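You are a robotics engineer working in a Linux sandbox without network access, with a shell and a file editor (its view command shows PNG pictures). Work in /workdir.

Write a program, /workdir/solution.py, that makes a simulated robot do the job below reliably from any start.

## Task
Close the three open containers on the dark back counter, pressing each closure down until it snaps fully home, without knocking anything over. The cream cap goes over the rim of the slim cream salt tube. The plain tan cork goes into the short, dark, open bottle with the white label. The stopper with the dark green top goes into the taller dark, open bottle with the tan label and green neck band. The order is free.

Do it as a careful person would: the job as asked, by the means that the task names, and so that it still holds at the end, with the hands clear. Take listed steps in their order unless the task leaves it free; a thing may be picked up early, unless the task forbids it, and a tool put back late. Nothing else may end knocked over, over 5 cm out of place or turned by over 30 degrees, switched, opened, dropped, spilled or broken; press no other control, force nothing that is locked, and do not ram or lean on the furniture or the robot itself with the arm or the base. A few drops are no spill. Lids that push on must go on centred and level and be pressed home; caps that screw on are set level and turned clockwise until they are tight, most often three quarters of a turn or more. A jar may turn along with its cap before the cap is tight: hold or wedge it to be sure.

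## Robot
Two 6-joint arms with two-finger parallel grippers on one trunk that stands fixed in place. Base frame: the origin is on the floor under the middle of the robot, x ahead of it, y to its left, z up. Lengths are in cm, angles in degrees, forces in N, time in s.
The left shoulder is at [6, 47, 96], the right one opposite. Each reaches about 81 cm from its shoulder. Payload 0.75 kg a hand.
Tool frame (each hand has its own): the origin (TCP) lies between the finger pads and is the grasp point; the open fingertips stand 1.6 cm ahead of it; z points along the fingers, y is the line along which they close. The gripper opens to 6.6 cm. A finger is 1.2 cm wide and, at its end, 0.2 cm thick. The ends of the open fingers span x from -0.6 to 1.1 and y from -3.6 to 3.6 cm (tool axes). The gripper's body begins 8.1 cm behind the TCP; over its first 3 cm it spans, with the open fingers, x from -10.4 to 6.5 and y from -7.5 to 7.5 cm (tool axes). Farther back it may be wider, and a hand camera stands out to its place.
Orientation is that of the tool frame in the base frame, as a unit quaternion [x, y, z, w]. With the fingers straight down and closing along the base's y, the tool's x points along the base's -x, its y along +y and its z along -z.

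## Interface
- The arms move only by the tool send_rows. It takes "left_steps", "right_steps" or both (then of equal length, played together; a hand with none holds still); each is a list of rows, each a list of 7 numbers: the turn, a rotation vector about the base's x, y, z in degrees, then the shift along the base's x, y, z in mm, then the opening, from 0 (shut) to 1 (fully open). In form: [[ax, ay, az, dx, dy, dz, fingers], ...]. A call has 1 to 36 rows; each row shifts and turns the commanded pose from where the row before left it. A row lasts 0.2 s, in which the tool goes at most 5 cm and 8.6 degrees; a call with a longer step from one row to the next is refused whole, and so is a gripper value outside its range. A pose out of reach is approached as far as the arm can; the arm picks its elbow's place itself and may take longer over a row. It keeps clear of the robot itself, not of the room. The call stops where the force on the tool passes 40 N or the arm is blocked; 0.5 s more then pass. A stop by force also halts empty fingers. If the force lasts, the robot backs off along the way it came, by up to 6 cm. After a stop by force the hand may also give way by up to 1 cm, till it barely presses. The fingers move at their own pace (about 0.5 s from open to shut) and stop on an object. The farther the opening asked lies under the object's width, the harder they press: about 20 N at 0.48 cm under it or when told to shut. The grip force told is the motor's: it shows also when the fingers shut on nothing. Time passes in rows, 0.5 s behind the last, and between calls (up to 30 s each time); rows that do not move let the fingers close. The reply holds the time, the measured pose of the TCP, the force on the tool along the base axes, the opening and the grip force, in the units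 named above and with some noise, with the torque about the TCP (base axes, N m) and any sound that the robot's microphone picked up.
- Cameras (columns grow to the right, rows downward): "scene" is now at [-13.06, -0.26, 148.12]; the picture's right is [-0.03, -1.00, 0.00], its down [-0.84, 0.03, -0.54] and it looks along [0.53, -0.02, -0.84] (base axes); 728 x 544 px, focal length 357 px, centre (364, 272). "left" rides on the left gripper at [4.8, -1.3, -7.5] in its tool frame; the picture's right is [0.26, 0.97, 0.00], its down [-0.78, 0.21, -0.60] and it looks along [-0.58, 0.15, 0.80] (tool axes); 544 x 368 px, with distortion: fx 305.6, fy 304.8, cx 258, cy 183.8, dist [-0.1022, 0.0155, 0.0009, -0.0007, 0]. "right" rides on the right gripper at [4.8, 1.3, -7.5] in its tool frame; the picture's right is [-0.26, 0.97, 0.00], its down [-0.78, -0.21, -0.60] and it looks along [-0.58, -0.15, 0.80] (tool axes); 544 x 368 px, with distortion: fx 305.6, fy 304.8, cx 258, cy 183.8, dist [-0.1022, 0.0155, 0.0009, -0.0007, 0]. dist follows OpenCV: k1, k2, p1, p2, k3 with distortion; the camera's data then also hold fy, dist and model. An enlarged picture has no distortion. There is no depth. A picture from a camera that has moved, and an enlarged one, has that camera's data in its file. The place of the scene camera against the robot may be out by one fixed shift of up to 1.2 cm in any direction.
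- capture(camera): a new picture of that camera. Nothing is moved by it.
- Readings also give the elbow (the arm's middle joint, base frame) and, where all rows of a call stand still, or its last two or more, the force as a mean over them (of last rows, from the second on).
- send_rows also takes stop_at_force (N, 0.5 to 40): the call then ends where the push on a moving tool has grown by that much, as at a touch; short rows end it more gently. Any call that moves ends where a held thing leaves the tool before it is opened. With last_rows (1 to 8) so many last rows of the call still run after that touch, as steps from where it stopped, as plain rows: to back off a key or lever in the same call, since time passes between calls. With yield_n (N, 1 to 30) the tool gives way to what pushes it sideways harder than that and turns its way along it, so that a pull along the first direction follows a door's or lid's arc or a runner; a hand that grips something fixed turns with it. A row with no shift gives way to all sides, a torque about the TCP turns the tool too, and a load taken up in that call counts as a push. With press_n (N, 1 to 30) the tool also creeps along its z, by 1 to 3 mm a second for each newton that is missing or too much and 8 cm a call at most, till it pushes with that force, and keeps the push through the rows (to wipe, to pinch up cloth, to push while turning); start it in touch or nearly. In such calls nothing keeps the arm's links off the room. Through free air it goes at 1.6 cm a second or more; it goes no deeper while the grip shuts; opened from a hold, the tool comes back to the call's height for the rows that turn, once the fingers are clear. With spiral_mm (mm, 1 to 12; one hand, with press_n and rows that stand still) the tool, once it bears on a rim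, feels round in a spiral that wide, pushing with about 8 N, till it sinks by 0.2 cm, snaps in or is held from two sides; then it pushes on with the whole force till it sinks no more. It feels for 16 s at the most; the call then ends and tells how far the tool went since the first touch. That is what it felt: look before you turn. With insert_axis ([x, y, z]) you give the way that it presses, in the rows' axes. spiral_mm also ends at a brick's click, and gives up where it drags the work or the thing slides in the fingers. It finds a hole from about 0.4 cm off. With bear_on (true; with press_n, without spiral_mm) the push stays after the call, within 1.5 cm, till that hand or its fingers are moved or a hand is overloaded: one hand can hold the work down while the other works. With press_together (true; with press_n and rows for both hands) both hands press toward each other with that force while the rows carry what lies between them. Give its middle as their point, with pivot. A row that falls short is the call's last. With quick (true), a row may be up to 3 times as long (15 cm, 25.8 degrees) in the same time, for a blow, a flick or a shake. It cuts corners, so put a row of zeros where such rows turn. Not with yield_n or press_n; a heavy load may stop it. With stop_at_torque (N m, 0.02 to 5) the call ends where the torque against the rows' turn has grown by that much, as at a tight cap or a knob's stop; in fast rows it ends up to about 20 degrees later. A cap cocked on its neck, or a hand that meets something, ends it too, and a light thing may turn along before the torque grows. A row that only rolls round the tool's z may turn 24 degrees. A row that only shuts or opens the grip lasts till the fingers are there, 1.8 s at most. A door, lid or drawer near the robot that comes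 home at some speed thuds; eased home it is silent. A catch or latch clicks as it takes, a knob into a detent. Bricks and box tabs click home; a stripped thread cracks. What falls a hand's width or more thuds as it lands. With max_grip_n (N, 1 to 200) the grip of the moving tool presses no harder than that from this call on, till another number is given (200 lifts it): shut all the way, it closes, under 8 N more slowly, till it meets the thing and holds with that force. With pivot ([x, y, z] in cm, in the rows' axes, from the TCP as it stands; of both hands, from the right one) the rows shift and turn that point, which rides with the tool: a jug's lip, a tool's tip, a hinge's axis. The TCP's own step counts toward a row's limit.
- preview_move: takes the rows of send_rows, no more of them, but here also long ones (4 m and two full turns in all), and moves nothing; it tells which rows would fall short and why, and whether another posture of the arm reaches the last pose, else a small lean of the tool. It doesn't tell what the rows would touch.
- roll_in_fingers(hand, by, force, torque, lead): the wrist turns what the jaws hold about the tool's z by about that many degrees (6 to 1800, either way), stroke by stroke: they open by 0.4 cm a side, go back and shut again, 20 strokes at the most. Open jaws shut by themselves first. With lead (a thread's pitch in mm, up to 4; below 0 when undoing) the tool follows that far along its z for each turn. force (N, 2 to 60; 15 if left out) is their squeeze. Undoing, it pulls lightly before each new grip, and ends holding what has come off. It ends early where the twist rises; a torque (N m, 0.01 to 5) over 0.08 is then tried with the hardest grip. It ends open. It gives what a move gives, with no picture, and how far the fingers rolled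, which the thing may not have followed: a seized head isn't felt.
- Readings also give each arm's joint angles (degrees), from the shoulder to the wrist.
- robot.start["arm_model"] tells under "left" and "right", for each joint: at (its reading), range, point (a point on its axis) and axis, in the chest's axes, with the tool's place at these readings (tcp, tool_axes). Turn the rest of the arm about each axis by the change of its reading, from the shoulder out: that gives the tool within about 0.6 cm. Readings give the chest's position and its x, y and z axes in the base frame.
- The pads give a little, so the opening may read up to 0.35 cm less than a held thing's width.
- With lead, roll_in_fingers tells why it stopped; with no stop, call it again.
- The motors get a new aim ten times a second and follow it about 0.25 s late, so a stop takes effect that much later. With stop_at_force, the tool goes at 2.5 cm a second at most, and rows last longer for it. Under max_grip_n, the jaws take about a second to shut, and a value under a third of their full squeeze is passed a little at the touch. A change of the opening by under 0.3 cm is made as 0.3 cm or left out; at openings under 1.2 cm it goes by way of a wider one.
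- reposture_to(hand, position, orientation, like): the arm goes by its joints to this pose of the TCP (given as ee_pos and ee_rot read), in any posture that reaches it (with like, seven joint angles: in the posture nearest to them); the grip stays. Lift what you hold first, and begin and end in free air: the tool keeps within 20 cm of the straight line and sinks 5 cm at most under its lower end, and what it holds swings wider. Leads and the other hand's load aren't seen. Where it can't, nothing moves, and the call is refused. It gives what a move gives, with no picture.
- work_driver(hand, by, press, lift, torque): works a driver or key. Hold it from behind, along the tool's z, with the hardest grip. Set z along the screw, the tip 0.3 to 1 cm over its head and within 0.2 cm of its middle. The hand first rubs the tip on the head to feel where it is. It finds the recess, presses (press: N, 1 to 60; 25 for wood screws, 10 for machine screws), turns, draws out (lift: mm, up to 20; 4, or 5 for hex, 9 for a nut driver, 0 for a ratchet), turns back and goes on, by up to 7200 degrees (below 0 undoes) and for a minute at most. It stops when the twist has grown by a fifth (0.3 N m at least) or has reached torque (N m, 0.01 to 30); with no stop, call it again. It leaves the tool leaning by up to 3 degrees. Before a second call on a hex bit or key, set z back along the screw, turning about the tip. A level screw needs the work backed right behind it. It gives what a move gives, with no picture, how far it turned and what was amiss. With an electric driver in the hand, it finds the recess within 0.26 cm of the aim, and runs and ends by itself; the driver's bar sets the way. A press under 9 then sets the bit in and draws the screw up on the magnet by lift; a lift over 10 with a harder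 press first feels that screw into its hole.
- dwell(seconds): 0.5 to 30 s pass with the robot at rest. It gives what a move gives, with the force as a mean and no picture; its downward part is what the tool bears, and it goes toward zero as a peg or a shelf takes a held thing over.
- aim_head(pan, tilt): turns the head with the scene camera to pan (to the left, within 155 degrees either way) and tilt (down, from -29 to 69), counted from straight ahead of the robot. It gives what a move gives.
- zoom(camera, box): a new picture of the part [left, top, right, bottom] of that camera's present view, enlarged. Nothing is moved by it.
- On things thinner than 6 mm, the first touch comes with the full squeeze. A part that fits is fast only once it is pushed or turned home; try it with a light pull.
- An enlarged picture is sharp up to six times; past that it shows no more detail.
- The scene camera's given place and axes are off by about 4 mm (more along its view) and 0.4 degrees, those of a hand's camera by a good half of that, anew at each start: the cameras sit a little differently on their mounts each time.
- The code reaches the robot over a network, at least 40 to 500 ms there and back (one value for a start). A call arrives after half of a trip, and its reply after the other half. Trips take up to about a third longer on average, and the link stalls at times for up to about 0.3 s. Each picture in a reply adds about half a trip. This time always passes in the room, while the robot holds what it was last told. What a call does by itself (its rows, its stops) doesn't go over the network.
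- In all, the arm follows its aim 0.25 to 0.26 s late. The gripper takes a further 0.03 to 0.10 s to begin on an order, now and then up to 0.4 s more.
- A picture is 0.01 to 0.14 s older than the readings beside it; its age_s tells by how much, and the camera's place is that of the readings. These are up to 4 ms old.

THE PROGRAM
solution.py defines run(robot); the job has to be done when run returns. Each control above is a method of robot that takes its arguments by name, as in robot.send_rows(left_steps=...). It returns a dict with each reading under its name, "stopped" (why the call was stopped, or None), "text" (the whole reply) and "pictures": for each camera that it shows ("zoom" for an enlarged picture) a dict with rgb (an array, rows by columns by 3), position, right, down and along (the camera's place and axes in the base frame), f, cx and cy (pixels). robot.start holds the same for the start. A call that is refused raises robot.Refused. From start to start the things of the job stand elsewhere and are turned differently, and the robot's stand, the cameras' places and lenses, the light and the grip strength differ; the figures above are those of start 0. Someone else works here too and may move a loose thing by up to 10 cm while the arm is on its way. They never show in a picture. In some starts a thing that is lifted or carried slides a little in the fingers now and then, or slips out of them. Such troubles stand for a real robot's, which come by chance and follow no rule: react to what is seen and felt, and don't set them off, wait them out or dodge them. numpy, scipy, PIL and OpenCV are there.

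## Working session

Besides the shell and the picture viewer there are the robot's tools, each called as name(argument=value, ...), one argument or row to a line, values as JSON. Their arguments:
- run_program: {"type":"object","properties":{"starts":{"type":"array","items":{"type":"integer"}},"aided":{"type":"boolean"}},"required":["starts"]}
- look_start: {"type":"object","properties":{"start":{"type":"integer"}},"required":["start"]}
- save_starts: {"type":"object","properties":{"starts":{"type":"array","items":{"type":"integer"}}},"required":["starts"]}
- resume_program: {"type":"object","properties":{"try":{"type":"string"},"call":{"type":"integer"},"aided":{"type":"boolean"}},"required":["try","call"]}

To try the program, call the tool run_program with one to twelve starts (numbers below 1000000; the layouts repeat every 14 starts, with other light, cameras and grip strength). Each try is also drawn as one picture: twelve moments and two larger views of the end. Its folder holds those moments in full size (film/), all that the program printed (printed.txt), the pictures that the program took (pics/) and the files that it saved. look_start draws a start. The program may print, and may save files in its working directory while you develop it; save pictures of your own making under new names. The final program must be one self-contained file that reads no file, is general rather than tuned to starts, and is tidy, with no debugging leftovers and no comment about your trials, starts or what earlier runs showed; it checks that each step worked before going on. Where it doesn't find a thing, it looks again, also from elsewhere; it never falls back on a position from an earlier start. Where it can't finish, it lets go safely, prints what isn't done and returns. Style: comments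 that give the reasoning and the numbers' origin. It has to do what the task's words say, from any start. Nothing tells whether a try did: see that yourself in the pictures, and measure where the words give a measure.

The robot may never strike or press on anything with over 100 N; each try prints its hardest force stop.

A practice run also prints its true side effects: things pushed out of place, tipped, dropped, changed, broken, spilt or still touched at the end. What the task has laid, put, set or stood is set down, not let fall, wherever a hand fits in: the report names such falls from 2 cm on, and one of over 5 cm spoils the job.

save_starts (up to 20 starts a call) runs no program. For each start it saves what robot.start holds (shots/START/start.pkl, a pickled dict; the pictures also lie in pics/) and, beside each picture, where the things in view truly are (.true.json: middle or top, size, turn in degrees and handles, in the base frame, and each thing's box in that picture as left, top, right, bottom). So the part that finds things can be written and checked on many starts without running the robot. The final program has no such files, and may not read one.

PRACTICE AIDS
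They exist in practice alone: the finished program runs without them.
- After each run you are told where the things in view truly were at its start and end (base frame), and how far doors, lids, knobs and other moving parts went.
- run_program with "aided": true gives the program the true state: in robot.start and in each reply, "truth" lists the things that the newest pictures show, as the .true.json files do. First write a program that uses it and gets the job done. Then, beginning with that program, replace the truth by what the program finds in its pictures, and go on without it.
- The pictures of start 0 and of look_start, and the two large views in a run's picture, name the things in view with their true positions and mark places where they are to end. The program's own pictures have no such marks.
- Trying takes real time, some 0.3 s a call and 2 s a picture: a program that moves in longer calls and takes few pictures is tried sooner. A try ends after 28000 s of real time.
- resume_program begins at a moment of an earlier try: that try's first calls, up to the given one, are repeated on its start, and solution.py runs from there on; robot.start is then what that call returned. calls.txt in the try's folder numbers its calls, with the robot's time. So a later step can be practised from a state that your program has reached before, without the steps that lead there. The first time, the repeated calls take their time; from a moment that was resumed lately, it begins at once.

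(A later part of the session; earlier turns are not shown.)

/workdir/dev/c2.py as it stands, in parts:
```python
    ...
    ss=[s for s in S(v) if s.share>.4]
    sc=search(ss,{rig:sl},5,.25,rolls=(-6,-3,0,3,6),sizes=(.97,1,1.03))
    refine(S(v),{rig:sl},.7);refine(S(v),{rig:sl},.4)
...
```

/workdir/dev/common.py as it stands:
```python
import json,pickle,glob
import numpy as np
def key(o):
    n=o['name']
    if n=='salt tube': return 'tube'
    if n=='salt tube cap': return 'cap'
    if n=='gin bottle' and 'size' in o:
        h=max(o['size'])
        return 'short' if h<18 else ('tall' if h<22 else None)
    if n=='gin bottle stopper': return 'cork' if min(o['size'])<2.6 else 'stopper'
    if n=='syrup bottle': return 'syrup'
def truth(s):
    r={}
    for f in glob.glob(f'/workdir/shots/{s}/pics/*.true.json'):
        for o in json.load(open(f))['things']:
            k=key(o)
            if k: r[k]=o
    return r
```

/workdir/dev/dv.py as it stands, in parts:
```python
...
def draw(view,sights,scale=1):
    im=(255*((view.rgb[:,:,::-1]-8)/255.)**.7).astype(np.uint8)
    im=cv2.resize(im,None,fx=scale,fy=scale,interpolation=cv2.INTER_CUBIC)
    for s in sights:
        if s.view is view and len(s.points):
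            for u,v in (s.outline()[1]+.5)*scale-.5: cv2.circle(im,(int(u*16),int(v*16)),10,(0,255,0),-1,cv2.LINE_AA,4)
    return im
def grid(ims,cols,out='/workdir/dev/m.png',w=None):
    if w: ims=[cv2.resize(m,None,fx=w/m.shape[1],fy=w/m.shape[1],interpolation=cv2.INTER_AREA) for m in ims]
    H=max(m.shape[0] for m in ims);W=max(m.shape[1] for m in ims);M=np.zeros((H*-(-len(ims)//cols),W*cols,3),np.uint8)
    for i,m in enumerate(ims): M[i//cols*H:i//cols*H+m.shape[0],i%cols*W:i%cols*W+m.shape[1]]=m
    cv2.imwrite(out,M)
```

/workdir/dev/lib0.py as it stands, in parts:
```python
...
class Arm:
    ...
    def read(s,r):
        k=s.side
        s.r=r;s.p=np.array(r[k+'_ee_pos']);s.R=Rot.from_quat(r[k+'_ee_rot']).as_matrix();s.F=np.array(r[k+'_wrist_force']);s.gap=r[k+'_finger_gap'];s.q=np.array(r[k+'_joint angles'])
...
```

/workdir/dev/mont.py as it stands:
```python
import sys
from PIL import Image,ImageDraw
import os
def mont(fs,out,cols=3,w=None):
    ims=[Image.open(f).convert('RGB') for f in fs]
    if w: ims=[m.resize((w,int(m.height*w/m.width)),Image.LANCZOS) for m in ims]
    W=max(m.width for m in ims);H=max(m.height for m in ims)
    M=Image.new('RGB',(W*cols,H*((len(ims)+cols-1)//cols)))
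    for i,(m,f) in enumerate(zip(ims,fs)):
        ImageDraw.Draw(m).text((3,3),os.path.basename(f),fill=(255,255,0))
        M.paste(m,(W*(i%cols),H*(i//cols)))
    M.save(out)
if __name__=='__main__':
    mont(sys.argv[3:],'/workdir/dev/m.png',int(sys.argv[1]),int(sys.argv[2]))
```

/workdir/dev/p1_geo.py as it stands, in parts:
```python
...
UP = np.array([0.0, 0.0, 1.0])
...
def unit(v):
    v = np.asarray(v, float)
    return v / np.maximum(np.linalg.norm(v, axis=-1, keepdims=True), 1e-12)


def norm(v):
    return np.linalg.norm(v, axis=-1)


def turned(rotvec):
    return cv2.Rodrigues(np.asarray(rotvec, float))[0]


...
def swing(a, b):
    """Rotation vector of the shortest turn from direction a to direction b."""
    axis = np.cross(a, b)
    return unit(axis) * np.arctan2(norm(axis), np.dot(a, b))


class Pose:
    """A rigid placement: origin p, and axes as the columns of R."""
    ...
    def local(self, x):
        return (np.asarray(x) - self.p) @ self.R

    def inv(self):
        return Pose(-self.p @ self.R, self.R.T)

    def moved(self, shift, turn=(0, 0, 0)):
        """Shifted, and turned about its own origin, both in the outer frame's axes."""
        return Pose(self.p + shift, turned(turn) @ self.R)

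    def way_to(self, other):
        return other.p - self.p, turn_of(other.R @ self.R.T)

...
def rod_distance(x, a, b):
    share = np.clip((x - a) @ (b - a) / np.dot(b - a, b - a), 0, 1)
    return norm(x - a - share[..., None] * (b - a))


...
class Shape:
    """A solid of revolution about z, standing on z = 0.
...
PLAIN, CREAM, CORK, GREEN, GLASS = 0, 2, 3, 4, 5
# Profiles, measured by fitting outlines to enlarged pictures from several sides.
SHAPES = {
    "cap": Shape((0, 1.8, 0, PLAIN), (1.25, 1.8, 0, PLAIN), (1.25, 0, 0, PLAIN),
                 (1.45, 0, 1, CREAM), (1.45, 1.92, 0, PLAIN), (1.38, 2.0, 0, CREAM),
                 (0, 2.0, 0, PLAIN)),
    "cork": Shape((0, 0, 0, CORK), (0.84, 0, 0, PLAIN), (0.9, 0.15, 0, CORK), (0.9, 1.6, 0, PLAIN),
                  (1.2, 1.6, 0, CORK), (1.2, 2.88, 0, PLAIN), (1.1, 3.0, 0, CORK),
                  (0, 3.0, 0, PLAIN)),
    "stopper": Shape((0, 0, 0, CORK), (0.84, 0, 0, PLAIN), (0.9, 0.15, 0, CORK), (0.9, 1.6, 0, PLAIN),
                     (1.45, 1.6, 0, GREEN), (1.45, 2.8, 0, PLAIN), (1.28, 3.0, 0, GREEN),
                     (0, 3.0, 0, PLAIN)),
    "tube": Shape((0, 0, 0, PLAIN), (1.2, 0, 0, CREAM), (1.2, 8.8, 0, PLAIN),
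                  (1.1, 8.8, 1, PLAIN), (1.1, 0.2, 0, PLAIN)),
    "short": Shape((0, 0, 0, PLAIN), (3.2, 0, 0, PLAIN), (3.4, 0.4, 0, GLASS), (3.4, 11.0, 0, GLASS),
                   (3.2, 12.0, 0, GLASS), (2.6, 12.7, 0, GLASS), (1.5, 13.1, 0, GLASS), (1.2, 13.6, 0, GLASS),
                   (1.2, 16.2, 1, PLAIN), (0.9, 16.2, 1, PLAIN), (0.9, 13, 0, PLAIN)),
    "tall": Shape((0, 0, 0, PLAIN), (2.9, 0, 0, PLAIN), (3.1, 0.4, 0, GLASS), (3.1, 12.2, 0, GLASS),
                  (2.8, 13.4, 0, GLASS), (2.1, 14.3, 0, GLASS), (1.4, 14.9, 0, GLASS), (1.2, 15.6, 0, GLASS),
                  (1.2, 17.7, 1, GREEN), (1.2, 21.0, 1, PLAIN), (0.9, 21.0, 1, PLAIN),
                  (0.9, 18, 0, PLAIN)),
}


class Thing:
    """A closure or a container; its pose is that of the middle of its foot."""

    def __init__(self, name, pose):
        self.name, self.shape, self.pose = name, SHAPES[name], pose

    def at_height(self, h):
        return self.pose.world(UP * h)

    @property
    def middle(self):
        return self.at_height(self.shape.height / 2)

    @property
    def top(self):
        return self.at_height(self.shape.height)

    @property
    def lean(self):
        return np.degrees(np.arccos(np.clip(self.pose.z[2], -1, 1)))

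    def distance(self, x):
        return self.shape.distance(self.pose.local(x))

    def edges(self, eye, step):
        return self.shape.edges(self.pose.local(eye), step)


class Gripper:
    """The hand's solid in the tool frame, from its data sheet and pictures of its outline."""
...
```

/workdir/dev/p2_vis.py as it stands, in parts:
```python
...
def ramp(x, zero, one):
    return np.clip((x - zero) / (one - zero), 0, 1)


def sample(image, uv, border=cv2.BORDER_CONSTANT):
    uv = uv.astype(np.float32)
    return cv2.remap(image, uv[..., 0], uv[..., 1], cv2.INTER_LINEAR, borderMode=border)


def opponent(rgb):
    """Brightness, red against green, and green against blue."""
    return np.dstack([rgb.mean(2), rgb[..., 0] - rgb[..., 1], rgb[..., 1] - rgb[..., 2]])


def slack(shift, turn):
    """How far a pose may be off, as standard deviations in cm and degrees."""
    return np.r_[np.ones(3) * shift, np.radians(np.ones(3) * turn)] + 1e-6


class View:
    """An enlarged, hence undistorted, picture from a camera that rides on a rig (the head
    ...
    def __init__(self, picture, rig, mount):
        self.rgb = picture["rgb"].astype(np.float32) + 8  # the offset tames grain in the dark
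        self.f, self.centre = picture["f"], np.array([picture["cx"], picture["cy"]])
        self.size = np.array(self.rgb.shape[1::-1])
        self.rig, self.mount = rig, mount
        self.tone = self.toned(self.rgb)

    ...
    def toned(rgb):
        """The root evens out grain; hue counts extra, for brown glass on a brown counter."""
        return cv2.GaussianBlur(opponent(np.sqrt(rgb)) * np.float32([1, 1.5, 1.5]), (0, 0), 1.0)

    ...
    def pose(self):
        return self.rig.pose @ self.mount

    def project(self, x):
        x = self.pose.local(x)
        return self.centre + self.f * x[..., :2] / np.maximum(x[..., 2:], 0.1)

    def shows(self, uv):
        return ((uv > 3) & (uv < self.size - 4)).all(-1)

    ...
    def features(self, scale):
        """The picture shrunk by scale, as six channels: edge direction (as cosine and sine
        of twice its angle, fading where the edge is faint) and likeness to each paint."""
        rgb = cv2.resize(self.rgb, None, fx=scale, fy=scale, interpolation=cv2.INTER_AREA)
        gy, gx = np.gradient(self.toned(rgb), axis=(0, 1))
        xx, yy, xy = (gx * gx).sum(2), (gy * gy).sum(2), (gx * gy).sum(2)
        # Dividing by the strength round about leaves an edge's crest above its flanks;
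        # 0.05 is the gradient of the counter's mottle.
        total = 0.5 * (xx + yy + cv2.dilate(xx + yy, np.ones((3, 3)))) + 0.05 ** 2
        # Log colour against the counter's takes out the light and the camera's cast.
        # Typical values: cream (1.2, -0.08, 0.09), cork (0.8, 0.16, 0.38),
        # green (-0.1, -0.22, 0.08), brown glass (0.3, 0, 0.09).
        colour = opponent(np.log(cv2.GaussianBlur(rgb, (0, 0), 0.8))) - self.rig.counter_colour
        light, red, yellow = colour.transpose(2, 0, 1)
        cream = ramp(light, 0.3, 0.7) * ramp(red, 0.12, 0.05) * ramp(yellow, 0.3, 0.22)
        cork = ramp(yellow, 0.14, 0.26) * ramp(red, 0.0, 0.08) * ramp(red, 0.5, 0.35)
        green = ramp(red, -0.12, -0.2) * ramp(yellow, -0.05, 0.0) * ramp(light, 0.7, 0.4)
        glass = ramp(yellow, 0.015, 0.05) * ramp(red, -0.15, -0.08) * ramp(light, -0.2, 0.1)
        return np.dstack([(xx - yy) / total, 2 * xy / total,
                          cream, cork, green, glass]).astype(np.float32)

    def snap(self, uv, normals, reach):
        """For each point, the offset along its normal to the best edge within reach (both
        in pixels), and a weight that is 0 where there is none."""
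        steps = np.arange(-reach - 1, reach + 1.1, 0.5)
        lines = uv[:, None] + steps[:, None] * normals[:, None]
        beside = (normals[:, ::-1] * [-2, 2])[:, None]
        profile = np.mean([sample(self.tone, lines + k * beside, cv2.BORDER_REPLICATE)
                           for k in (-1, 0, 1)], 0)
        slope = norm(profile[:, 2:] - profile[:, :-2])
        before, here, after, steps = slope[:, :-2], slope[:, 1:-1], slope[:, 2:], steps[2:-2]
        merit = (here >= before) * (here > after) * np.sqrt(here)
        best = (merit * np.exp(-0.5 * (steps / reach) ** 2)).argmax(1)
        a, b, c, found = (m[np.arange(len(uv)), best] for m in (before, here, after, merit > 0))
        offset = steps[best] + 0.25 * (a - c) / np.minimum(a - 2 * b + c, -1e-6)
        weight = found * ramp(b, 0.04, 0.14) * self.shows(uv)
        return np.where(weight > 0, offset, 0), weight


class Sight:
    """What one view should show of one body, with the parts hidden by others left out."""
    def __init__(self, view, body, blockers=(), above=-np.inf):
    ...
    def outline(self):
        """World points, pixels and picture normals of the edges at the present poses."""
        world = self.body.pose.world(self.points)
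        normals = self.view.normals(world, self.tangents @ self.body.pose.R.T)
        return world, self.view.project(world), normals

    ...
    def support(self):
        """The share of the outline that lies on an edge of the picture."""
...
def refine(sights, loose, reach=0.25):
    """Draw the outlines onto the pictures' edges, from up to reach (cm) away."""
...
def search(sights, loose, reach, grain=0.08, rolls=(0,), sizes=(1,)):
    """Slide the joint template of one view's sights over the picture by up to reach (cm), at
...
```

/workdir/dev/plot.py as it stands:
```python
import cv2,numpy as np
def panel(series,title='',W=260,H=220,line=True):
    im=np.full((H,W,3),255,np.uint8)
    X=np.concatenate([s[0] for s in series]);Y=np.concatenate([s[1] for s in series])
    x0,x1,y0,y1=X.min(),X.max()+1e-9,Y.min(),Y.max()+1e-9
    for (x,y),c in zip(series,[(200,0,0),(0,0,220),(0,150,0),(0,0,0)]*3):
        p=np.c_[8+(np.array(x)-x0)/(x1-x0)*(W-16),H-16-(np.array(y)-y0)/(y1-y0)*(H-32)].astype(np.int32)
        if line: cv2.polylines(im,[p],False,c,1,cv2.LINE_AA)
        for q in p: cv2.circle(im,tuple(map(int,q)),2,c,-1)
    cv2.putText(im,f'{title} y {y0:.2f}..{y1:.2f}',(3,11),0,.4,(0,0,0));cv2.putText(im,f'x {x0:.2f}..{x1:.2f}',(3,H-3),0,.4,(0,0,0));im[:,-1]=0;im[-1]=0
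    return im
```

```bash
cd /workdir/dev && python3 - <<'E'
s=open('p2_vis.py').read()
s=s.replace('''        """The root evens out grain; hue counts extra, for brown glass on a brown counter."""
        return cv2.GaussianBlur(opponent(np.sqrt(rgb)) * np.float32([1, 1.5, 1.5]), (0, 0), 1.0)''','''        """Smoothed colour in which hue counts extra, for brown glass on a brown counter."""
        return cv2.GaussianBlur(opponent(rgb) * np.float32([1, 1.5, 1.5]), (0, 0), 1.0)''')
s=s.replace("np.gradient(self.toned(rgb), axis=(0, 1))","np.gradient(self.toned(np.sqrt(rgb)), axis=(0, 1))  # the root evens out grain")
s=s.replace("ramp(b, 0.04, 0.14) * self.shows(uv)","ramp(b, 0.8, 2.5) * self.shows(uv)  # grain alone gives slopes under 1")
open('p2_vis.py','w').write(s)
E
sed -i 's/rolls=(-6,-3,0,3,6),sizes=(.97,1,1.03))/rolls=(-6,-3,0,3,6),sizes=(.97,1,1.03));search(S(v),{rig:sl},1.5,.15,rolls=(-2,0,2),sizes=(.97,1,1.03))/' c2.py && python3 c2.py | tail -4; cat > c3.py <<'E'
from dv import *
things,good=pickle.load(open('st.pkl','rb'))
# tied parameters: (kind, vertex list, sigma)
TIE=dict(cap=[('r',[3,4],.05),('h',[4],.03),('r',[5],.03),('h',[5,6],.03)],
 tube=[('r',[1,2],.05),('r',[3,4],.05),('h',[2,3],.03)])
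for k in('cork','stopper'): TIE[k]=[('r',[1],.05),('h',[2],.05),('r',[2,3],.1),('h',[3,4],.1),('r',[4,5],.05),('h',[5],.05),('r',[6],.05),('h',[6,7],.03)]
b=[('r',[1],.1),('r',[2,3],.05),('h',[3],.3),('h',[4],.3),('h',[5],.3),('h',[6],.3),('h',[7],.3)]
TIE['short']=b+[('r',[7,8],.1),('r',[9,10],.1),('h',[8,9],.03)]
TIE['tall']=b+[('r',[7,8,9],.1),('h',[8],.3),('r',[10,11],.1),('h',[9,10],.03)]
def bundle(things,stations,reaches,fix=True):
    idx={};n=0
    for k,v in TIE.items(): idx[k]=n;n+=len(v)
    sig=[s for v in TIE.values() for _,_,s in v];loose={}
    for ss,l in stations: loose.update(l)
    for bd,s in loose.items(): idx[bd]=n;n+=6;sig+=list(s)
    sig=np.array(sig);tot=np.zeros(n)
    for cm in reaches:
        A=np.diag(sig**-2.);bb=-A@tot;res=[]
        for mk,l in stations:
          for s in mk():
            if len(s.points)<12 or s.support()<.4: continue
            px=max(2,cm/s.pixel);X,uv,nr=s.outline();off,w=s.view.snap(uv,nr,px);res+=list(off[w>.3]*s.pixel)
            w=w/((1+(2.5*off/px)**2)**2*max(1,.04/s.pixel)**2)*(1 if s.pixel<.07 else .2)
            cam=s.view.pose;x=cam.local(X);g=(np.c_[nr,-(nr*x[:,:2]).sum(1)/x[:,2]]*s.view.f/x[:,2:])@cam.R.T
            J=np.zeros((len(X),n))
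            for bd,sg in((s.body,1),(s.view.rig,-1)):
                if bd in idx: J[:,idx[bd]:idx[bd]+6]=sg*np.c_[g,np.cross(X-bd.pose.p,g)]
            sh=s.body.shape;gl=g@s.body.pose.R;P=s.points;rh=np.c_[np.hypot(P[:,0],P[:,1]),P[:,2]];V=np.c_[sh.r,sh.h]
            seg=np.argmin([rod_distance(rh,V[i],V[i+1]) for i in range(len(V)-1)],0)
            u=norm(rh-V[seg])/norm(V[seg+1]-V[seg]);Wt=np.zeros((len(P),len(V)));Wt[np.arange(len(P)),seg]=1-u;Wt[np.arange(len(P)),seg+1]=u
            gr=(gl[:,:2]*unit(P[:,:2])).sum(1)
            for j,(kind,vs,_) in enumerate(TIE[s.body.name]): J[:,idx[s.body.name]+j]=Wt[:,vs].sum(1)*(gr if kind=='r' else gl[:,2])
            A+=J.T@(J*w[:,None]);bb+=J.T@(w*off)
        d=np.linalg.solve(A,bb);tot+=d
        for bd in loose: bd.pose=bd.pose.moved(d[idx[bd]:idx[bd]+3],d[idx[bd]+3:idx[bd]+6])
        for k,v in TIE.items():
            sh=SHAPES[k]
            for j,(kind,vs,_) in enumerate(v): getattr(sh,kind)[vs]+=d[idx[k]+j]
            sh.__init__(*zip(sh.r,sh.h,sh.crease,sh.paint))
    print('res mm',10*np.median(np.abs(res)))
    for k,sh in SHAPES.items(): print(k,[(round(float(a),3),round(float(b),3)) for a,b in zip(sh.r,sh.h)])
if __name__=='__main__':
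    for x in things: x.shape=SHAPES[x.name]
    st=[]
    for c,rig,vs in good:
        bl=things+([rig] if c!='scene' else [])
        st.append((lambda vs=vs,bl=bl:[Sight(v,x,bl) for v in vs for x in things],{rig:slack(1,1),**{x:slack([.03,.03,0],0) for x in things}}))
    bundle(things,st,[.4,.3,.3,.2,.2,.15,.1,.1,.07,.07])
    pickle.dump((things,good),open('st2.pkl','wb'))
    ims=[]
    for name in SHAPES:
        ss=sorted([s for mk,l in st for s in mk() if s.body.name==name and s.share>.4 and s.view.shows(s.view.project(s.body.top))],key=lambda s:s.pixel)
        for s in (ss[0],[s for s in ss if isinstance(s.view.rig,Rig)][0]):
            k=s.pixel*(300/(4.5 if name not in('short','tall') else 10));im=draw(s.view,[s],k);u,v=s.view.project(s.body.top-UP*(1.4 if name not in('short','tall') else 3.5))*k
            ims.append(cv2.getRectSubPix(im,(300,300),(u,v)))
    grid(ims,6)
E
python3 c3.py
```

```text
006_start14 left 5 0.36 0.90 [ 0.48 -0.86  0.55] [ 1.12 -3.38 -2.68] 0.7
006_start14 left 5 0.51 0.89 [ 0.03 -1.21  0.55] [ 0.96 -2.48 -3.53] 0.6
006_start14 right 5 0.58 0.79 [-0.13  0.   -0.29] [-2.03  0.87  3.19] 0.6
006_start14 right 5 0.42 0.76 [ 0.18 -0.09 -0.1 ] [-2.21  0.73  2.72] 0.6
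res mm 0.10721436304905824
cap [(0.0, 1.8), (1.25, 1.8), (1.25, 0.0), (1.461, 0.0), (1.461, 1.882), (1.42, 1.951), (0.0, 1.951)]
cork [(0.0, 0.0), (0.907, 0.0), (0.915, 0.173), (0.915, 1.619), (1.189, 1.619), (1.189, 2.807), (1.1, 2.953), (0.0, 2.953)]
stopper [(0.0, 0.0), (0.909, 0.0), (0.91, 0.152), (0.91, 1.619), (1.42, 1.619), (1.42, 2.85), (1.271, 2.97), (0.0, 2.97)]
tube [(0.0, 0.0), (1.204, 0.0), (1.204, 8.784), (1.172, 8.784), (1.172, 0.2)]
short [(0.0, 0.0), (3.353, 0.0), (3.392, 0.4), (3.392, 11.165), (3.2, 12.172), (2.6, 12.807), (1.5, 13.137), (1.254, 13.518), (1.254, 16.133), (1.095, 16.133), (1.095, 13.0)]
tall [(0.0, 0.0), (2.985, 0.0), (3.132, 0.4), (3.132, 12.377), (2.8, 13.475), (2.1, 14.41), (1.4, 15.178), (1.277, 15.675), (1.277, 18.0), (1.277, 20.998), (0.934, 20.998), (0.934, 18.0)]
```

View /workdir/dev/m.png

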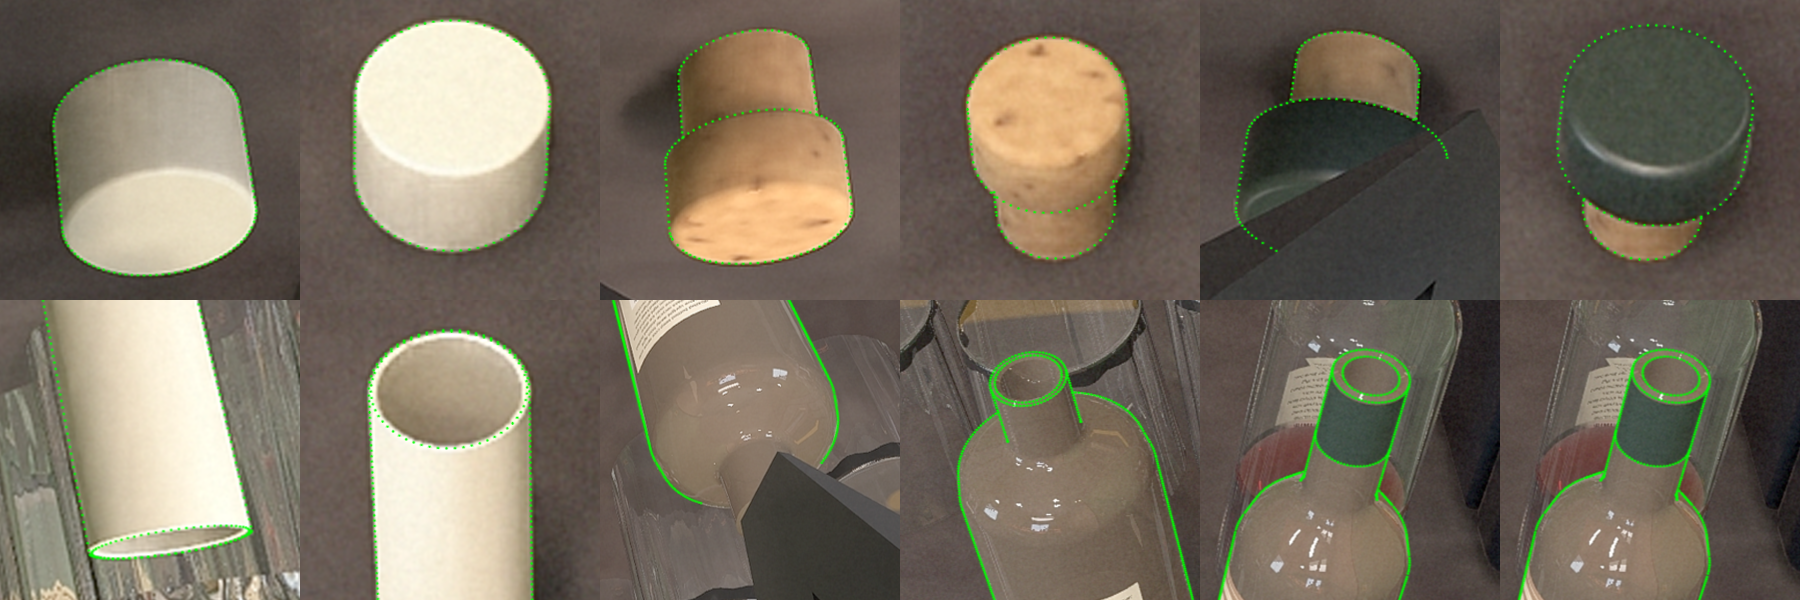

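```bash
cd /workdir/dev && python3 - <<'E'
s=open('p1_geo.py').read()
a=s.index('SHAPES = {');b=s.index('class Thing')
s=s[:a]+'''SHAPES = {
    "cap": Shape((0, 1.8, 0, PLAIN), (1.25, 1.8, 0, PLAIN), (1.25, 0, 0, PLAIN),
                 (1.46, 0, 0, CREAM), (1.46, 1.88, 0, PLAIN), (1.42, 1.95, 0, CREAM),
                 (0, 1.95, 0, PLAIN)),
    "cork": Shape((0, 0, 0, CORK), (0.91, 0, 0, CORK), (0.91, 1.62, 0, PLAIN),
                  (1.19, 1.62, 0, CORK), (1.19, 2.81, 0, PLAIN), (1.1, 2.96, 0, CORK),
                  (0, 2.96, 0, PLAIN)),
    "stopper": Shape((0, 0, 0, CORK), (0.91, 0, 0, CORK), (0.91, 1.62, 0, PLAIN),
                     (1.42, 1.62, 0, GREEN), (1.42, 2.85, 0, PLAIN), (1.27, 2.97, 0, GREEN),
                     (0, 2.97, 0, PLAIN)),
    "tube": Shape((0, 0, 0, PLAIN), (1.205, 0, 0, CREAM), (1.205, 8.78, 0, PLAIN),
                  (1.11, 8.78, 0, PLAIN), (1.11, 0.2, 0, PLAIN)),
    "short": Shape((0, 0, 0, PLAIN), (3.35, 0, 0, PLAIN), (3.39, 0.4, 0, GLASS),
                   (3.39, 11.17, 0, GLASS), (3.2, 12.17, 0, GLASS), (2.6, 12.81, 0, GLASS),
                   (1.5, 13.14, 0, GLASS), (1.255, 13.52, 0, GLASS), (1.255, 16.15, 1, PLAIN),
                   (0.93, 16.15, 1, PLAIN), (0.93, 13, 0, PLAIN)),
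    "tall": Shape((0, 0, 0, PLAIN), (2.99, 0, 0, PLAIN), (3.12, 0.4, 0, GLASS),
                  (3.12, 12.38, 0, GLASS), (2.8, 13.48, 0, GLASS), (2.1, 14.41, 0, GLASS),
                  (1.4, 15.18, 0, GLASS), (1.26, 15.68, 0, GLASS), (1.275, 18.0, 1, GREEN),
                  (1.275, 21.0, 1, PLAIN), (0.93, 21.0, 1, PLAIN), (0.93, 18, 0, PLAIN)),
}


'''+s[b:]
open('p1_geo.py','w').write(s)
E
cat > p3_arm.py <<'E'
# ------------------------------------------------------------------- robot

class Setback(Exception):
    """A step did not work; the hands are cleared and the job is looked at afresh."""


def camera_pose(picture):
    axes = np.c_[picture["right"], picture["down"], picture["along"]]
    return Pose(picture["position"], Rotation.from_matrix(axes).as_matrix())


def tool_axes(yaw, tilt):
    """Fingers that close level and lean by tilt from straight down toward the bearing yaw."""
    down = np.diag([-1.0, 1.0, -1.0])
    return turned(UP * np.radians(yaw)) @ turned([0, -np.radians(tilt), 0]) @ down


class Camera:
    """What the head and the hands share: a camera on a rig that is read to be at self.read
    and is believed to be at self.pose."""

    def __init__(self, robot, name):
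        self.robot, self.name = robot, name
        self.lens = robot.start["pictures"][name]
        self.counter_colour = np.array([4.16, 0.17, 0.08])  # dark brown, until it is measured

    def look(self, point, radius):
        """An enlarged view that holds a ball of that radius (cm) about the point."""
        x = (self.pose @ self.mount).local(point)
        flat = x[:2] / max(x[2], 1.0)
        k1, k2 = self.lens.get("dist", (0, 0))[:2]
        r2 = min(flat @ flat, 1.5)
        size = np.array(self.lens["rgb"].shape[1::-1], float)
        centre = flat * (1 + k1 * r2 + k2 * r2 * r2) * self.lens["f"]
        centre += self.lens["cx"], self.lens["cy"]
        share = 2 * radius * self.lens["f"] / max(x[2], 1.0) / size[1]
        half = size / 2 * np.clip(share, 1 / 6, 1)  # no more detail past six times
        centre = np.clip(centre, half, size - half)
        reply = self.robot.zoom(camera=self.name, box=np.r_[centre - half, centre + half].tolist())
        return View(reply["pictures"]["zoom"], self, self.mount)

    def measure_counter_colour(self, view, around):
        spots = np.dstack(np.meshgrid(np.arange(-8, 8.0), np.arange(-15, 15.0), [0])[:3]) + around
        uv = view.project(spots)
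        colours = sample(opponent(np.log(view.rgb)), uv)[view.shows(uv)]
        if len(colours):
            self.counter_colour = np.median(colours, 0)


class Head(Camera):
    def __init__(self, robot):
        super().__init__(robot, "scene")
        self.mount = Pose([0, 0, 0])
        self.pose = camera_pose(self.lens)

    def aim(self, pan, tilt):
        self.robot.aim_head(pan=pan, tilt=tilt)
        self.pose = camera_pose(self.robot.capture(camera=self.name)["pictures"][self.name])


class Posture:
    """The elbow-up, wrist-down posture of an arm for a tool pose, in closed form."""

    UPPER, FORE, HAND = 30.59, 30.0, 19.97  # link lengths, from the joints in arm_model

    def __init__(self, shoulder, tool):
        self.wrist = tool.p - self.HAND * tool.z
        span = self.wrist - shoulder
        self.reach = norm(span)
        side = unit(np.cross(UP, span))
        cosine = (self.UPPER ** 2 + self.reach ** 2 - self.FORE ** 2) / (2 * self.UPPER * self.reach)
        upper = turned(-side * np.arccos(np.clip(cosine, -1, 1))) @ unit(span)
        self.elbow = shoulder + self.UPPER * upper
        fore = unit(self.wrist - self.elbow)
        hinge = unit(np.cross(fore, tool.z))
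        self.axes = np.array([UP, side, side, fore, hinge, tool.z])
        points = np.array([shoulder, shoulder, self.elbow, self.wrist, self.wrist, self.wrist])
        self.jacobian = np.c_[np.cross(self.axes, tool.p - points), self.axes].T
        self.roll, self.pitch, self.spin = np.degrees([
            swing(side, hinge) @ fore, swing(fore, tool.z) @ hinge,
            swing(hinge, tool.R[:, 1]) @ tool.z])


class Arm(Gripper, Camera):
    """One arm: its readings, their error as the cameras found it, and its motion."""

    OPEN = 6.6
    # Half of each joint's dead band: how far its command may lead without moving it.
    PLAY = np.radians([0.08, 0.9, 0.3, 0.12, 0.1, 0.1])

    def __init__(self, robot, name):
        Camera.__init__(self, robot, name)
        self.side = 1 if name == "left" else -1
        self.shoulder = np.add(robot.start["arm_model"][name]["point"][1],
                               robot.start["chest position"])
        self.shift_error, self.wrist_error = np.zeros(3), np.zeros(3)
        self.play = np.zeros(6)
        self.opening = 1.0
        self.held = self.grip = None
        self.take(robot.start)
        self.command = self.read
        self.mount = self.read.inv() @ camera_pose(self.lens)

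    def take(self, reply):
        """Take in a reply's readings."""
        self.read = Pose(reply[self.name + "_ee_pos"],
                         Rotation.from_quat(reply[self.name + "_ee_rot"]).as_matrix())
        self.gap = reply[self.name + "_finger_gap"]
        self.force = np.array(reply.get(self.name + "_mean force", reply[self.name + "_wrist_force"]))
        self.posture = Posture(self.shoulder, self.read)
        self.pose = self.read.moved(self.shift_error, self.wrist_error @ self.posture.axes[3:])
        if self.held:
            self.held.pose = self.pose @ self.grip

    def learn(self):
        """Keep what a fit found. The turn is put down to the three wrist joints, so that it
        carries over to other postures."""
        self.shift_error, turn = self.read.way_to(self.pose)
        self.wrist_error = np.linalg.solve(self.posture.axes[3:].T, turn)
        if self.held:
            self.grip = self.pose.inv() @ self.held.pose

    def reading_for(self, pose):
        """What is read when the tool truly has this pose."""
        read = pose
        for _ in range(3):
            axes = Posture(self.shoulder, read).axes[3:]
            read = pose.moved(-self.shift_error, -self.wrist_error @ axes)
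        return read

    def distance(self, x):
        elbow, wrist = self.posture.elbow, self.posture.wrist
        links = np.minimum(rod_distance(x, self.shoulder, elbow), rod_distance(x, elbow, wrist))
        return np.minimum(super().distance(x), links - 4.5)

    def send(self, steps, **options):
        """Play (shift in cm, turn in radians) steps, one a row."""
        rows = [np.r_[np.degrees(turn), 10 * np.asarray(shift), self.opening].tolist()
                for shift, turn in steps]
        before = self.read
        reply = self.robot.send_rows(**{self.name + "_steps": rows}, **options)
        self.take(reply)
        old = self.command
        for step in steps:
            self.command = self.command.moved(*step)
        lead = np.concatenate(old.way_to(self.command)) - np.concatenate(before.way_to(self.read))
        self.play = np.clip(self.play + np.linalg.solve(self.posture.jacobian, lead),
                            -self.PLAY, self.PLAY)
        self.reply = reply
        if reply["stopped"]:
            self.command = self.read
            print("STOP", reply["stopped"])
        return reply

    def set_gap(self, gap, **options):
        self.opening = gap / self.OPEN
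        self.send([(np.zeros(3), np.zeros(3))], **options)

    def go(self, *poses, speed=3.0):
        """Straight through the true poses, at up to speed cm and 6 degrees a row."""
        steps, here = [], self.command
        for there in map(self.reading_for, poses):
            shift, turn = here.way_to(there)
            count = int(max(norm(shift) / speed, np.degrees(norm(turn)) / 6)) + 1
            steps += [(shift / count, turn / count)] * count
            here = there
        for first in range(0, len(steps), 36):
            self.send(steps[first:first + 36])

    def turn_joints(self, change):
        """Turn the joints by small angles, first taking up the play of those that move."""
        moving = abs(change) > np.radians(0.01)
        change = change + moving * (np.sign(change) * self.PLAY - self.play)
        twist = Posture(self.shoulder, self.command).jacobian @ change
        count = int(norm(twist[:3]) / 1.0) + 1
        return self.send([(twist[:3] / count, twist[3:] / count)] * count)

    def nudge(self, pose, joints=(0, 1, 2, 3, 4, 5), weights=(1, 1, 1, 8, 8, 3)):
        """One correction toward a near pose, by the given joints alone."""
        weights, joints = np.array(weights), list(joints)
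        jacobian = weights[:, None] * self.posture.jacobian[:, joints]
        error = weights * np.concatenate(self.pose.way_to(pose))
        change = np.zeros(6)
        change[joints] = np.linalg.solve(jacobian.T @ jacobian + np.eye(len(joints)),
                                         jacobian.T @ error)
        return self.turn_joints(change)


E
cat > dbg.py <<'E'
import pickle
np.set_printoptions(precision=2,suppress=True,linewidth=200)
class Rec:
    def __init__(s,robot):
        s._r=robot;s.start=robot.start;s.Refused=robot.Refused;s.log=[];s.T=tru(robot.start);s.n=0
    def __getattr__(s,n):
        if n.startswith('__'): raise AttributeError(n)
        def f(**kw):
            s.n+=1
            r=getattr(s._r,n)(**kw);s.log.append((n,kw,r));s.T.update(tru(r))
            ex=[l for l in r['text'].split('\n') if not l.startswith(('t:','left_','right_','chest','head pan','left joints','right joints'))]
            if ex and n not in('zoom','capture'): print('   #',s.n,n,ex)
            return r
        return f
    def save(s): pickle.dump((s.start,s.log),open('log.pkl','wb'))
def tkey(o):
    n=o['name']
    if n=='salt tube': return 'tube'
    if n=='salt tube cap': return 'cap'
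    if n=='gin bottle' and 'size' in o:
        h=max(o['size'])
        return 'short' if h<18 else ('tall' if h<22 else None)
    if n=='gin bottle stopper': return 'cork' if min(o['size'])<2.6 else 'stopper'
def tru(r): return {tkey(o):o for o in r.get('truth',[]) if tkey(o)}
def draw(view,sights,scale=1):
    im=(255*((view.rgb[:,:,::-1]-8)/255.)**.7).astype(np.uint8)
    im=cv2.resize(im,None,fx=scale,fy=scale,interpolation=cv2.INTER_CUBIC)
    for s in sights:
        if s.view is view and len(s.points):
            for u,v in (s.outline()[1]+.5)*scale-.5: cv2.circle(im,(int(u*16),int(v*16)),10,(0,255,0),-1,cv2.LINE_AA,4)
    return im
E
cat > e5.py <<'E'
def run(robot):
    robot=Rec(robot)
    try: run2(robot)
    finally: robot.save()
def run2(robot):
    head=Head(robot);L=Arm(robot,'left');R=Arm(robot,'right');head.aim(0,50)
    th={k:Thing(k,Pose([*o['centre'][:2],74])) for k,o in robot.T.items()};things=list(th.values());bl=things+[L,R]
    S=lambda v:[Sight(v,x,bl) for x in things]
    def shot(tag,v,ss): cv2.imwrite(f'd{robot.n:03d}_{tag}.jpg',draw(v,ss))
    def tt(*ks): return ' '.join(f"{k}{robot.T[k]['centre']}t{robot.T[k]['tilt']}" for k in ks)
    for A in(L,R): A.go(Pose([22,28*A.side,106],tool_axes(-50*A.side,10)))
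    v=head.look([42,0,80],30);search(S(v),{head:slack(1,.5)},3,.2);refine(S(v),{head:slack(1,.5)},.5);refine(S(v),{head:slack(1,.5)})
    for A in(L,R):
        v=A.look(th['cap'].middle,40);A.measure_counter_colour(v,th['cap'].pose.p)
        g=Gripper(A.pose,A.gap);refine([Sight(v,g)],{g:slack(.3,.2)},.6);s=Sight(v,g);refine([s],{g:slack(.3,.2)});print('fingers',s.support(),A.pose.local(g.pose.p))
        A.mount=v.mount=g.pose.inv()@v.pose;A.pose=g.pose
        sl={A:slack(.6,4)};search(S(v),sl,5,.25,rolls=(-6,-3,0,3,6),sizes=(.97,1,1.03));search(S(v),sl,1.5,.15,rolls=(-2,0,2),sizes=(.97,1,1.03));refine(S(v),sl,.6);refine(S(v),sl);A.learn()
        print(A.shift_error,np.degrees(A.wrist_error));shot('cal',v,S(v)+[s])
    for A,c,b,y0,y1 in((L,'cork','short',-30,-20),(R,'stopper','tall',30,25),(R,'cap','tube',20,20)):
        c,b=th[c],th[b];home=A.pose
        def at(P,Rm): return Pose(P-Rm@Gripper.TIP,Rm)
        G=at(c.top-UP*1.0,tool_axes(y0,15));A.opening=.75
        A.go(G.moved(UP*26),G.moved(UP*6))
        for h in(2,0):
            v=A.look(c.middle,8);sl={A:slack(.5,1)};sc=search(S(v),sl,1.5,.1);refine(S(v),sl);A.learn();shot('pick',v,S(v))
            print('pick',sc,A.shift_error,np.degrees(A.wrist_error))
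            for i in range(6):
                A.nudge(G.moved(UP*h));e=A.pose.way_to(G.moved(UP*h));print('  ',e[0],np.degrees(e[1]))
                if norm(e[0])<.1: break
        A.set_gap(0);print('gap',A.gap,A.reply[A.name+'_gripper_force'],tt(c.name));A.held=c;A.learn();g0=A.grip
        A.go(A.pose.moved(UP*5))
        v=A.look(c.middle,3);s=[Sight(v,c,bl)];sc=search(s,{c:slack(.3,3)},1,.05);s=[Sight(v,c,bl)];refine(s,{c:slack(.3,3)});A.learn();shot('held',v,s)
        print('held',sc,s[0].support(),g0.p,g0.z,A.grip.p,A.grip.z,c.middle,c.lean,tt(c.name))
        Rm=tool_axes(y1,15);Rm=turned(swing(Rm@A.grip.z,UP))@Rm
        def over(h):
            r=turned(swing(Rm@A.grip.z,UP))@Rm
            return Pose(b.top+UP*h-r@A.grip.p,r)
        A.go(A.pose.moved(UP*(102-A.pose.p[2])),over(99-b.top[2]),over(2))
        for h in(1,.4,.3):
            v=A.look((b.top+c.pose.p)/2,3.2);w=head.look(b.top,5)
            sl={A:slack(.4,.7)};sc=search([Sight(v,b,bl)],sl,1.5 if h==1 else .3,.06);refine([Sight(v,b,bl)],sl);c.pose=A.pose@A.grip
            refine([Sight(v,c,bl)],{c:slack(.1,1)});mono=c.pose.p-b.top
            search([Sight(w,b,bl)],{head:slack(.1,.05)},.3,.05)
            ss=[Sight(x,y,bl) for x in(v,w) for y in(b,c)];refine(ss,{A:slack(.4,.7),c:slack(.3,2),head:slack(.1,.05)});A.learn()
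            shot('ph',v,ss);shot('ps',w,ss)
            print('place %.2f'%sc,np.array([s.support() for s in ss]),[len(s.points) for s in ss],'mono',mono,'st',c.pose.p-b.top,A.shift_error,np.degrees(A.wrist_error),c.middle,'%.1f'%c.lean,tt(c.name,b.name))
            for i in range(12):
                e=c.pose.p-b.top-UP*h
                if norm(e[:2])<.04 and abs(e[2])<.15: break
                if abs(e[2])>.15: A.nudge(over(h))
                else: A.nudge(A.pose.moved(-e*[1,1,0]),(0,4),(1,1,0,0,0,0))
                print('  ',c.pose.p-b.top,'%.1f'%c.lean,np.degrees(A.play))
        for i in range(22):
            A.turn_joints(np.radians([0,.25,0,0,0,0]));print('  down',robot.n,c.pose.p-b.top,A.force,A.gap,tt(c.name,b.name))
            if A.force[2]>30: break
        v=A.look(b.top,3.2);shot('in',v,S(v));w=head.look(b.top,5);shot('ins',w,S(w));print(tt(c.name,b.name))
        A.turn_joints(np.radians([0,-.25,0,0,0,0]));print(A.force)
        A.held=None;A.set_gap(5);A.go(A.pose.moved(UP*(104-A.pose.p[2])),home);head.look(b.top,5);print(tt(c.name,b.name))
E
cat p1_geo.py p2_vis.py p3_arm.py dbg.py e5.py > ../solution.py
```

```text
(no output)
```

run_program(
  starts=[0],
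  aided=true,
)

```text
start 0: the program ran to its end; ended at 254 s after 234 calls; force stops 1, the hardest at 40 N; side effects: none; picture: runs/007_start0/film.png
truly, at the start (base frame, cm): salt tube middle [47.9, 2.4, 78.4], turned 42.0 degrees; gin bottle middle [46.2, 23.2, 82.1], turned 103.0 degrees; gin bottle middle [45.9, -21.1, 84.5], turned -171.0 degrees; gin bottle stopper middle [41.0, 6.0, 75.5], turned -90.0 degrees; syrup bottle cap middle [56.0, -24.0, 94.6], turned -98.0 degrees; salt tube cap middle [43.0, -2.0, 75.0], turned -90.0 degrees; gin bottle stopper middle [42.0, -10.0, 75.5], turned -90.0 degrees; tall ribbed glass middle [57.0, 17.6, 80.2], turned -46.0 degrees; ribbed glass middle [57.0, 26.0, 78.4], turned -57.0 degrees; syrup bottle middle [56.0, -24.0, 84.6], turned -98.0 degrees
truly, at the end (base frame, cm): salt tube middle [48.0, 2.3, 78.4], turned 42.0 degrees; gin bottle middle [46.1, 23.2, 82.1], turned 104.0 degrees; gin bottle middle [46.1, -21.0, 84.5], turned -171.0 degrees; gin bottle stopper middle [46.1, -21.0, 95.0], turned -77.0 degrees; salt tube cap middle [46.4, -2.3, 75.0], turned -103.0 degrees; gin bottle stopper middle [46.1, 23.2, 90.1], turned -75.0 degrees; tall ribbed glass middle [57.0, 17.6, 80.2], turned -46.0 degrees; ribbed glass middle [65.5, 8.1, 78.4], turned 9.0 degrees; syrup bottle middle [56.0, -24.0, 84.6], turned -98.0 degrees; snack dish middle [70.0, -8.6, 79.6], turned -90.0 degrees; snack dish middle [70.0, -8.6, 78.8], turned -90.0 degrees; snack dish middle [70.0, -8.6, 78.1], turned -90.0 degrees; ribbed glass middle [65.5, 16.4, 78.4], turned -2.0 degrees; snack dish middle [70.0, -8.6, 77.3], turned -90.0 degrees; snack dish middle [70.0, -8.6, 76.5],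 turned -90.0 degrees; snack dish middle [70.0, -8.6, 75.8], turned -90.0 degrees
truly, parts that move: wine cooler door turns from 0 (shut) to 88 (open) degrees: 0 at the start, 0 to 0 on the way, 0 at the end; middle drawer slides from 0 (shut) to 360 (open) mm: 0 at the start, 0 to 0 on the way, 0 at the end
 2.3, 78.4]t0
  down 215 [-3.6  -4.49 -8.31] [-0.2  1.5 15.3] 2.82 cap[44.4, -2.4, 75.7]t40 tube[48.0, 2.3, 78.4]t0
  down 216 [-3.59 -4.49 -8.31] [14.7 20.  15.9] 2.82 cap[44.4, -2.4, 75.7]t40 tube[48.0, 2.3, 78.4]t0
  down 217 [-3.58 -4.48 -8.33] [14.3 18.4 19. ] 2.82 cap[44.4, -2.4, 75.7]t39 tube[48.0, 2.3, 78.4]t0
  down 218 [-3.57 -4.49 -8.33] [-2.5 -2.4 17.6] 2.82 cap[44.4, -2.4, 75.7]t39 tube[48.0, 2.3, 78.4]t0
  down 219 [-3.58 -4.49 -8.33] [15.  20.8 20.8] 2.82 cap[44.4, -2.4, 75.7]t39 tube[48.0, 2.3, 78.4]t0
  down 220 [-3.59 -4.49 -8.35] [ 6.7  9.3 20.6] 2.82 cap[44.4, -2.4, 75.7]t39 tube[48.0, 2.3, 78.4]t0
  down 221 [-3.59 -4.48 -8.38] [ 7.4 11.  20.9] 2.78 cap[44.4, -2.4, 75.7]t39 tube[48.0, 2.3, 78.4]t0
  down 222 [-3.98 -4.88 -9.32] [14.7 19.8 18.5] 2.62 cap[44.3, -2.6, 75.8]t38 tube[48.0, 2.3, 78.4]t0
  down 223 [-3.97 -4.89 -9.32] [ 7.1  9.5 21. ] 2.62 cap[44.3, -2.6, 75.8]t38 tube[48.0, 2.3, 78.4]t0
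   # 224 send_rows ['stops so far: 1, the hardest at 40 N', 'stopped in row 1 (right hand): the force on the tool passed its limit at 40 N (the readings are from after the stop); the commanded pose is now the measured one']
STOP stopped in row 1 (right hand): the force on the tool passed its limit at 40 N (the readings are from after the stop); the commanded pose is now the measured one
  down 224 [-3.99 -4.87 -9.32] [ 9.8 14.8  3.1] 2.62 cap[44.3, -2.6, 75.8]t39 tube[48.0, 2.3, 78.4]t0
   # 225 send_rows ['stops so far: 1, the hardest at 40 N']
  down 225 [-3.99 -4.87 -9.32] [-0.3  0.7  2.5] 2.62 cap[44.3, -2.6, 75.8]t39 tube[48.0, 2.3, 78.4]t0
   # 226 send_rows ['stops so far: 1, the hardest at 40 N']
  down 226 [-3.98 -4.87 -9.32] [14.9 18.8  4.6] 2.62 cap[44.3, -2.6, 75.8]t39 tube[48.0, 2.3, 78.4]t0
   # 227 send_rows ['stops so far: 1, the hardest at 40 N']
  down 227 [-3.99 -4.87 -9.32] [ -8.3 -13.6   4.7] 2.62 cap[44.3, -2.6, 75.8]t39 tube[48.0, 2.3, 78.4]t0
   # 228 send_rows ['stops so far: 1, the hardest at 40 N']
  down 228 [-4.   -4.87 -9.32] [0.3 0.9 6.2] 2.62 cap[44.3, -2.6, 75.8]t39 tube[48.0, 2.3, 78.4]t0
cap[44.3, -2.6, 75.8]t39 tube[48.0, 2.3, 78.4]t0
   # 231 send_rows ['stops so far: 1, the hardest at 40 N']
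[ -9.5 -11.9  -3.4]
   # 232 send_rows ['stops so far: 1, the hardest at 40 N']
   # 233 send_rows ['right hand out of reach, approached as far as the arm can: row 8 (row 8: the arm is stretched; short by 1.5 cm and 0.0 degrees)', 'stops so far: 1, the hardest at 40 N']
cap[46.4, -2.3, 75.0]t0 tube[48.0, 2.3, 78.4]t0
```

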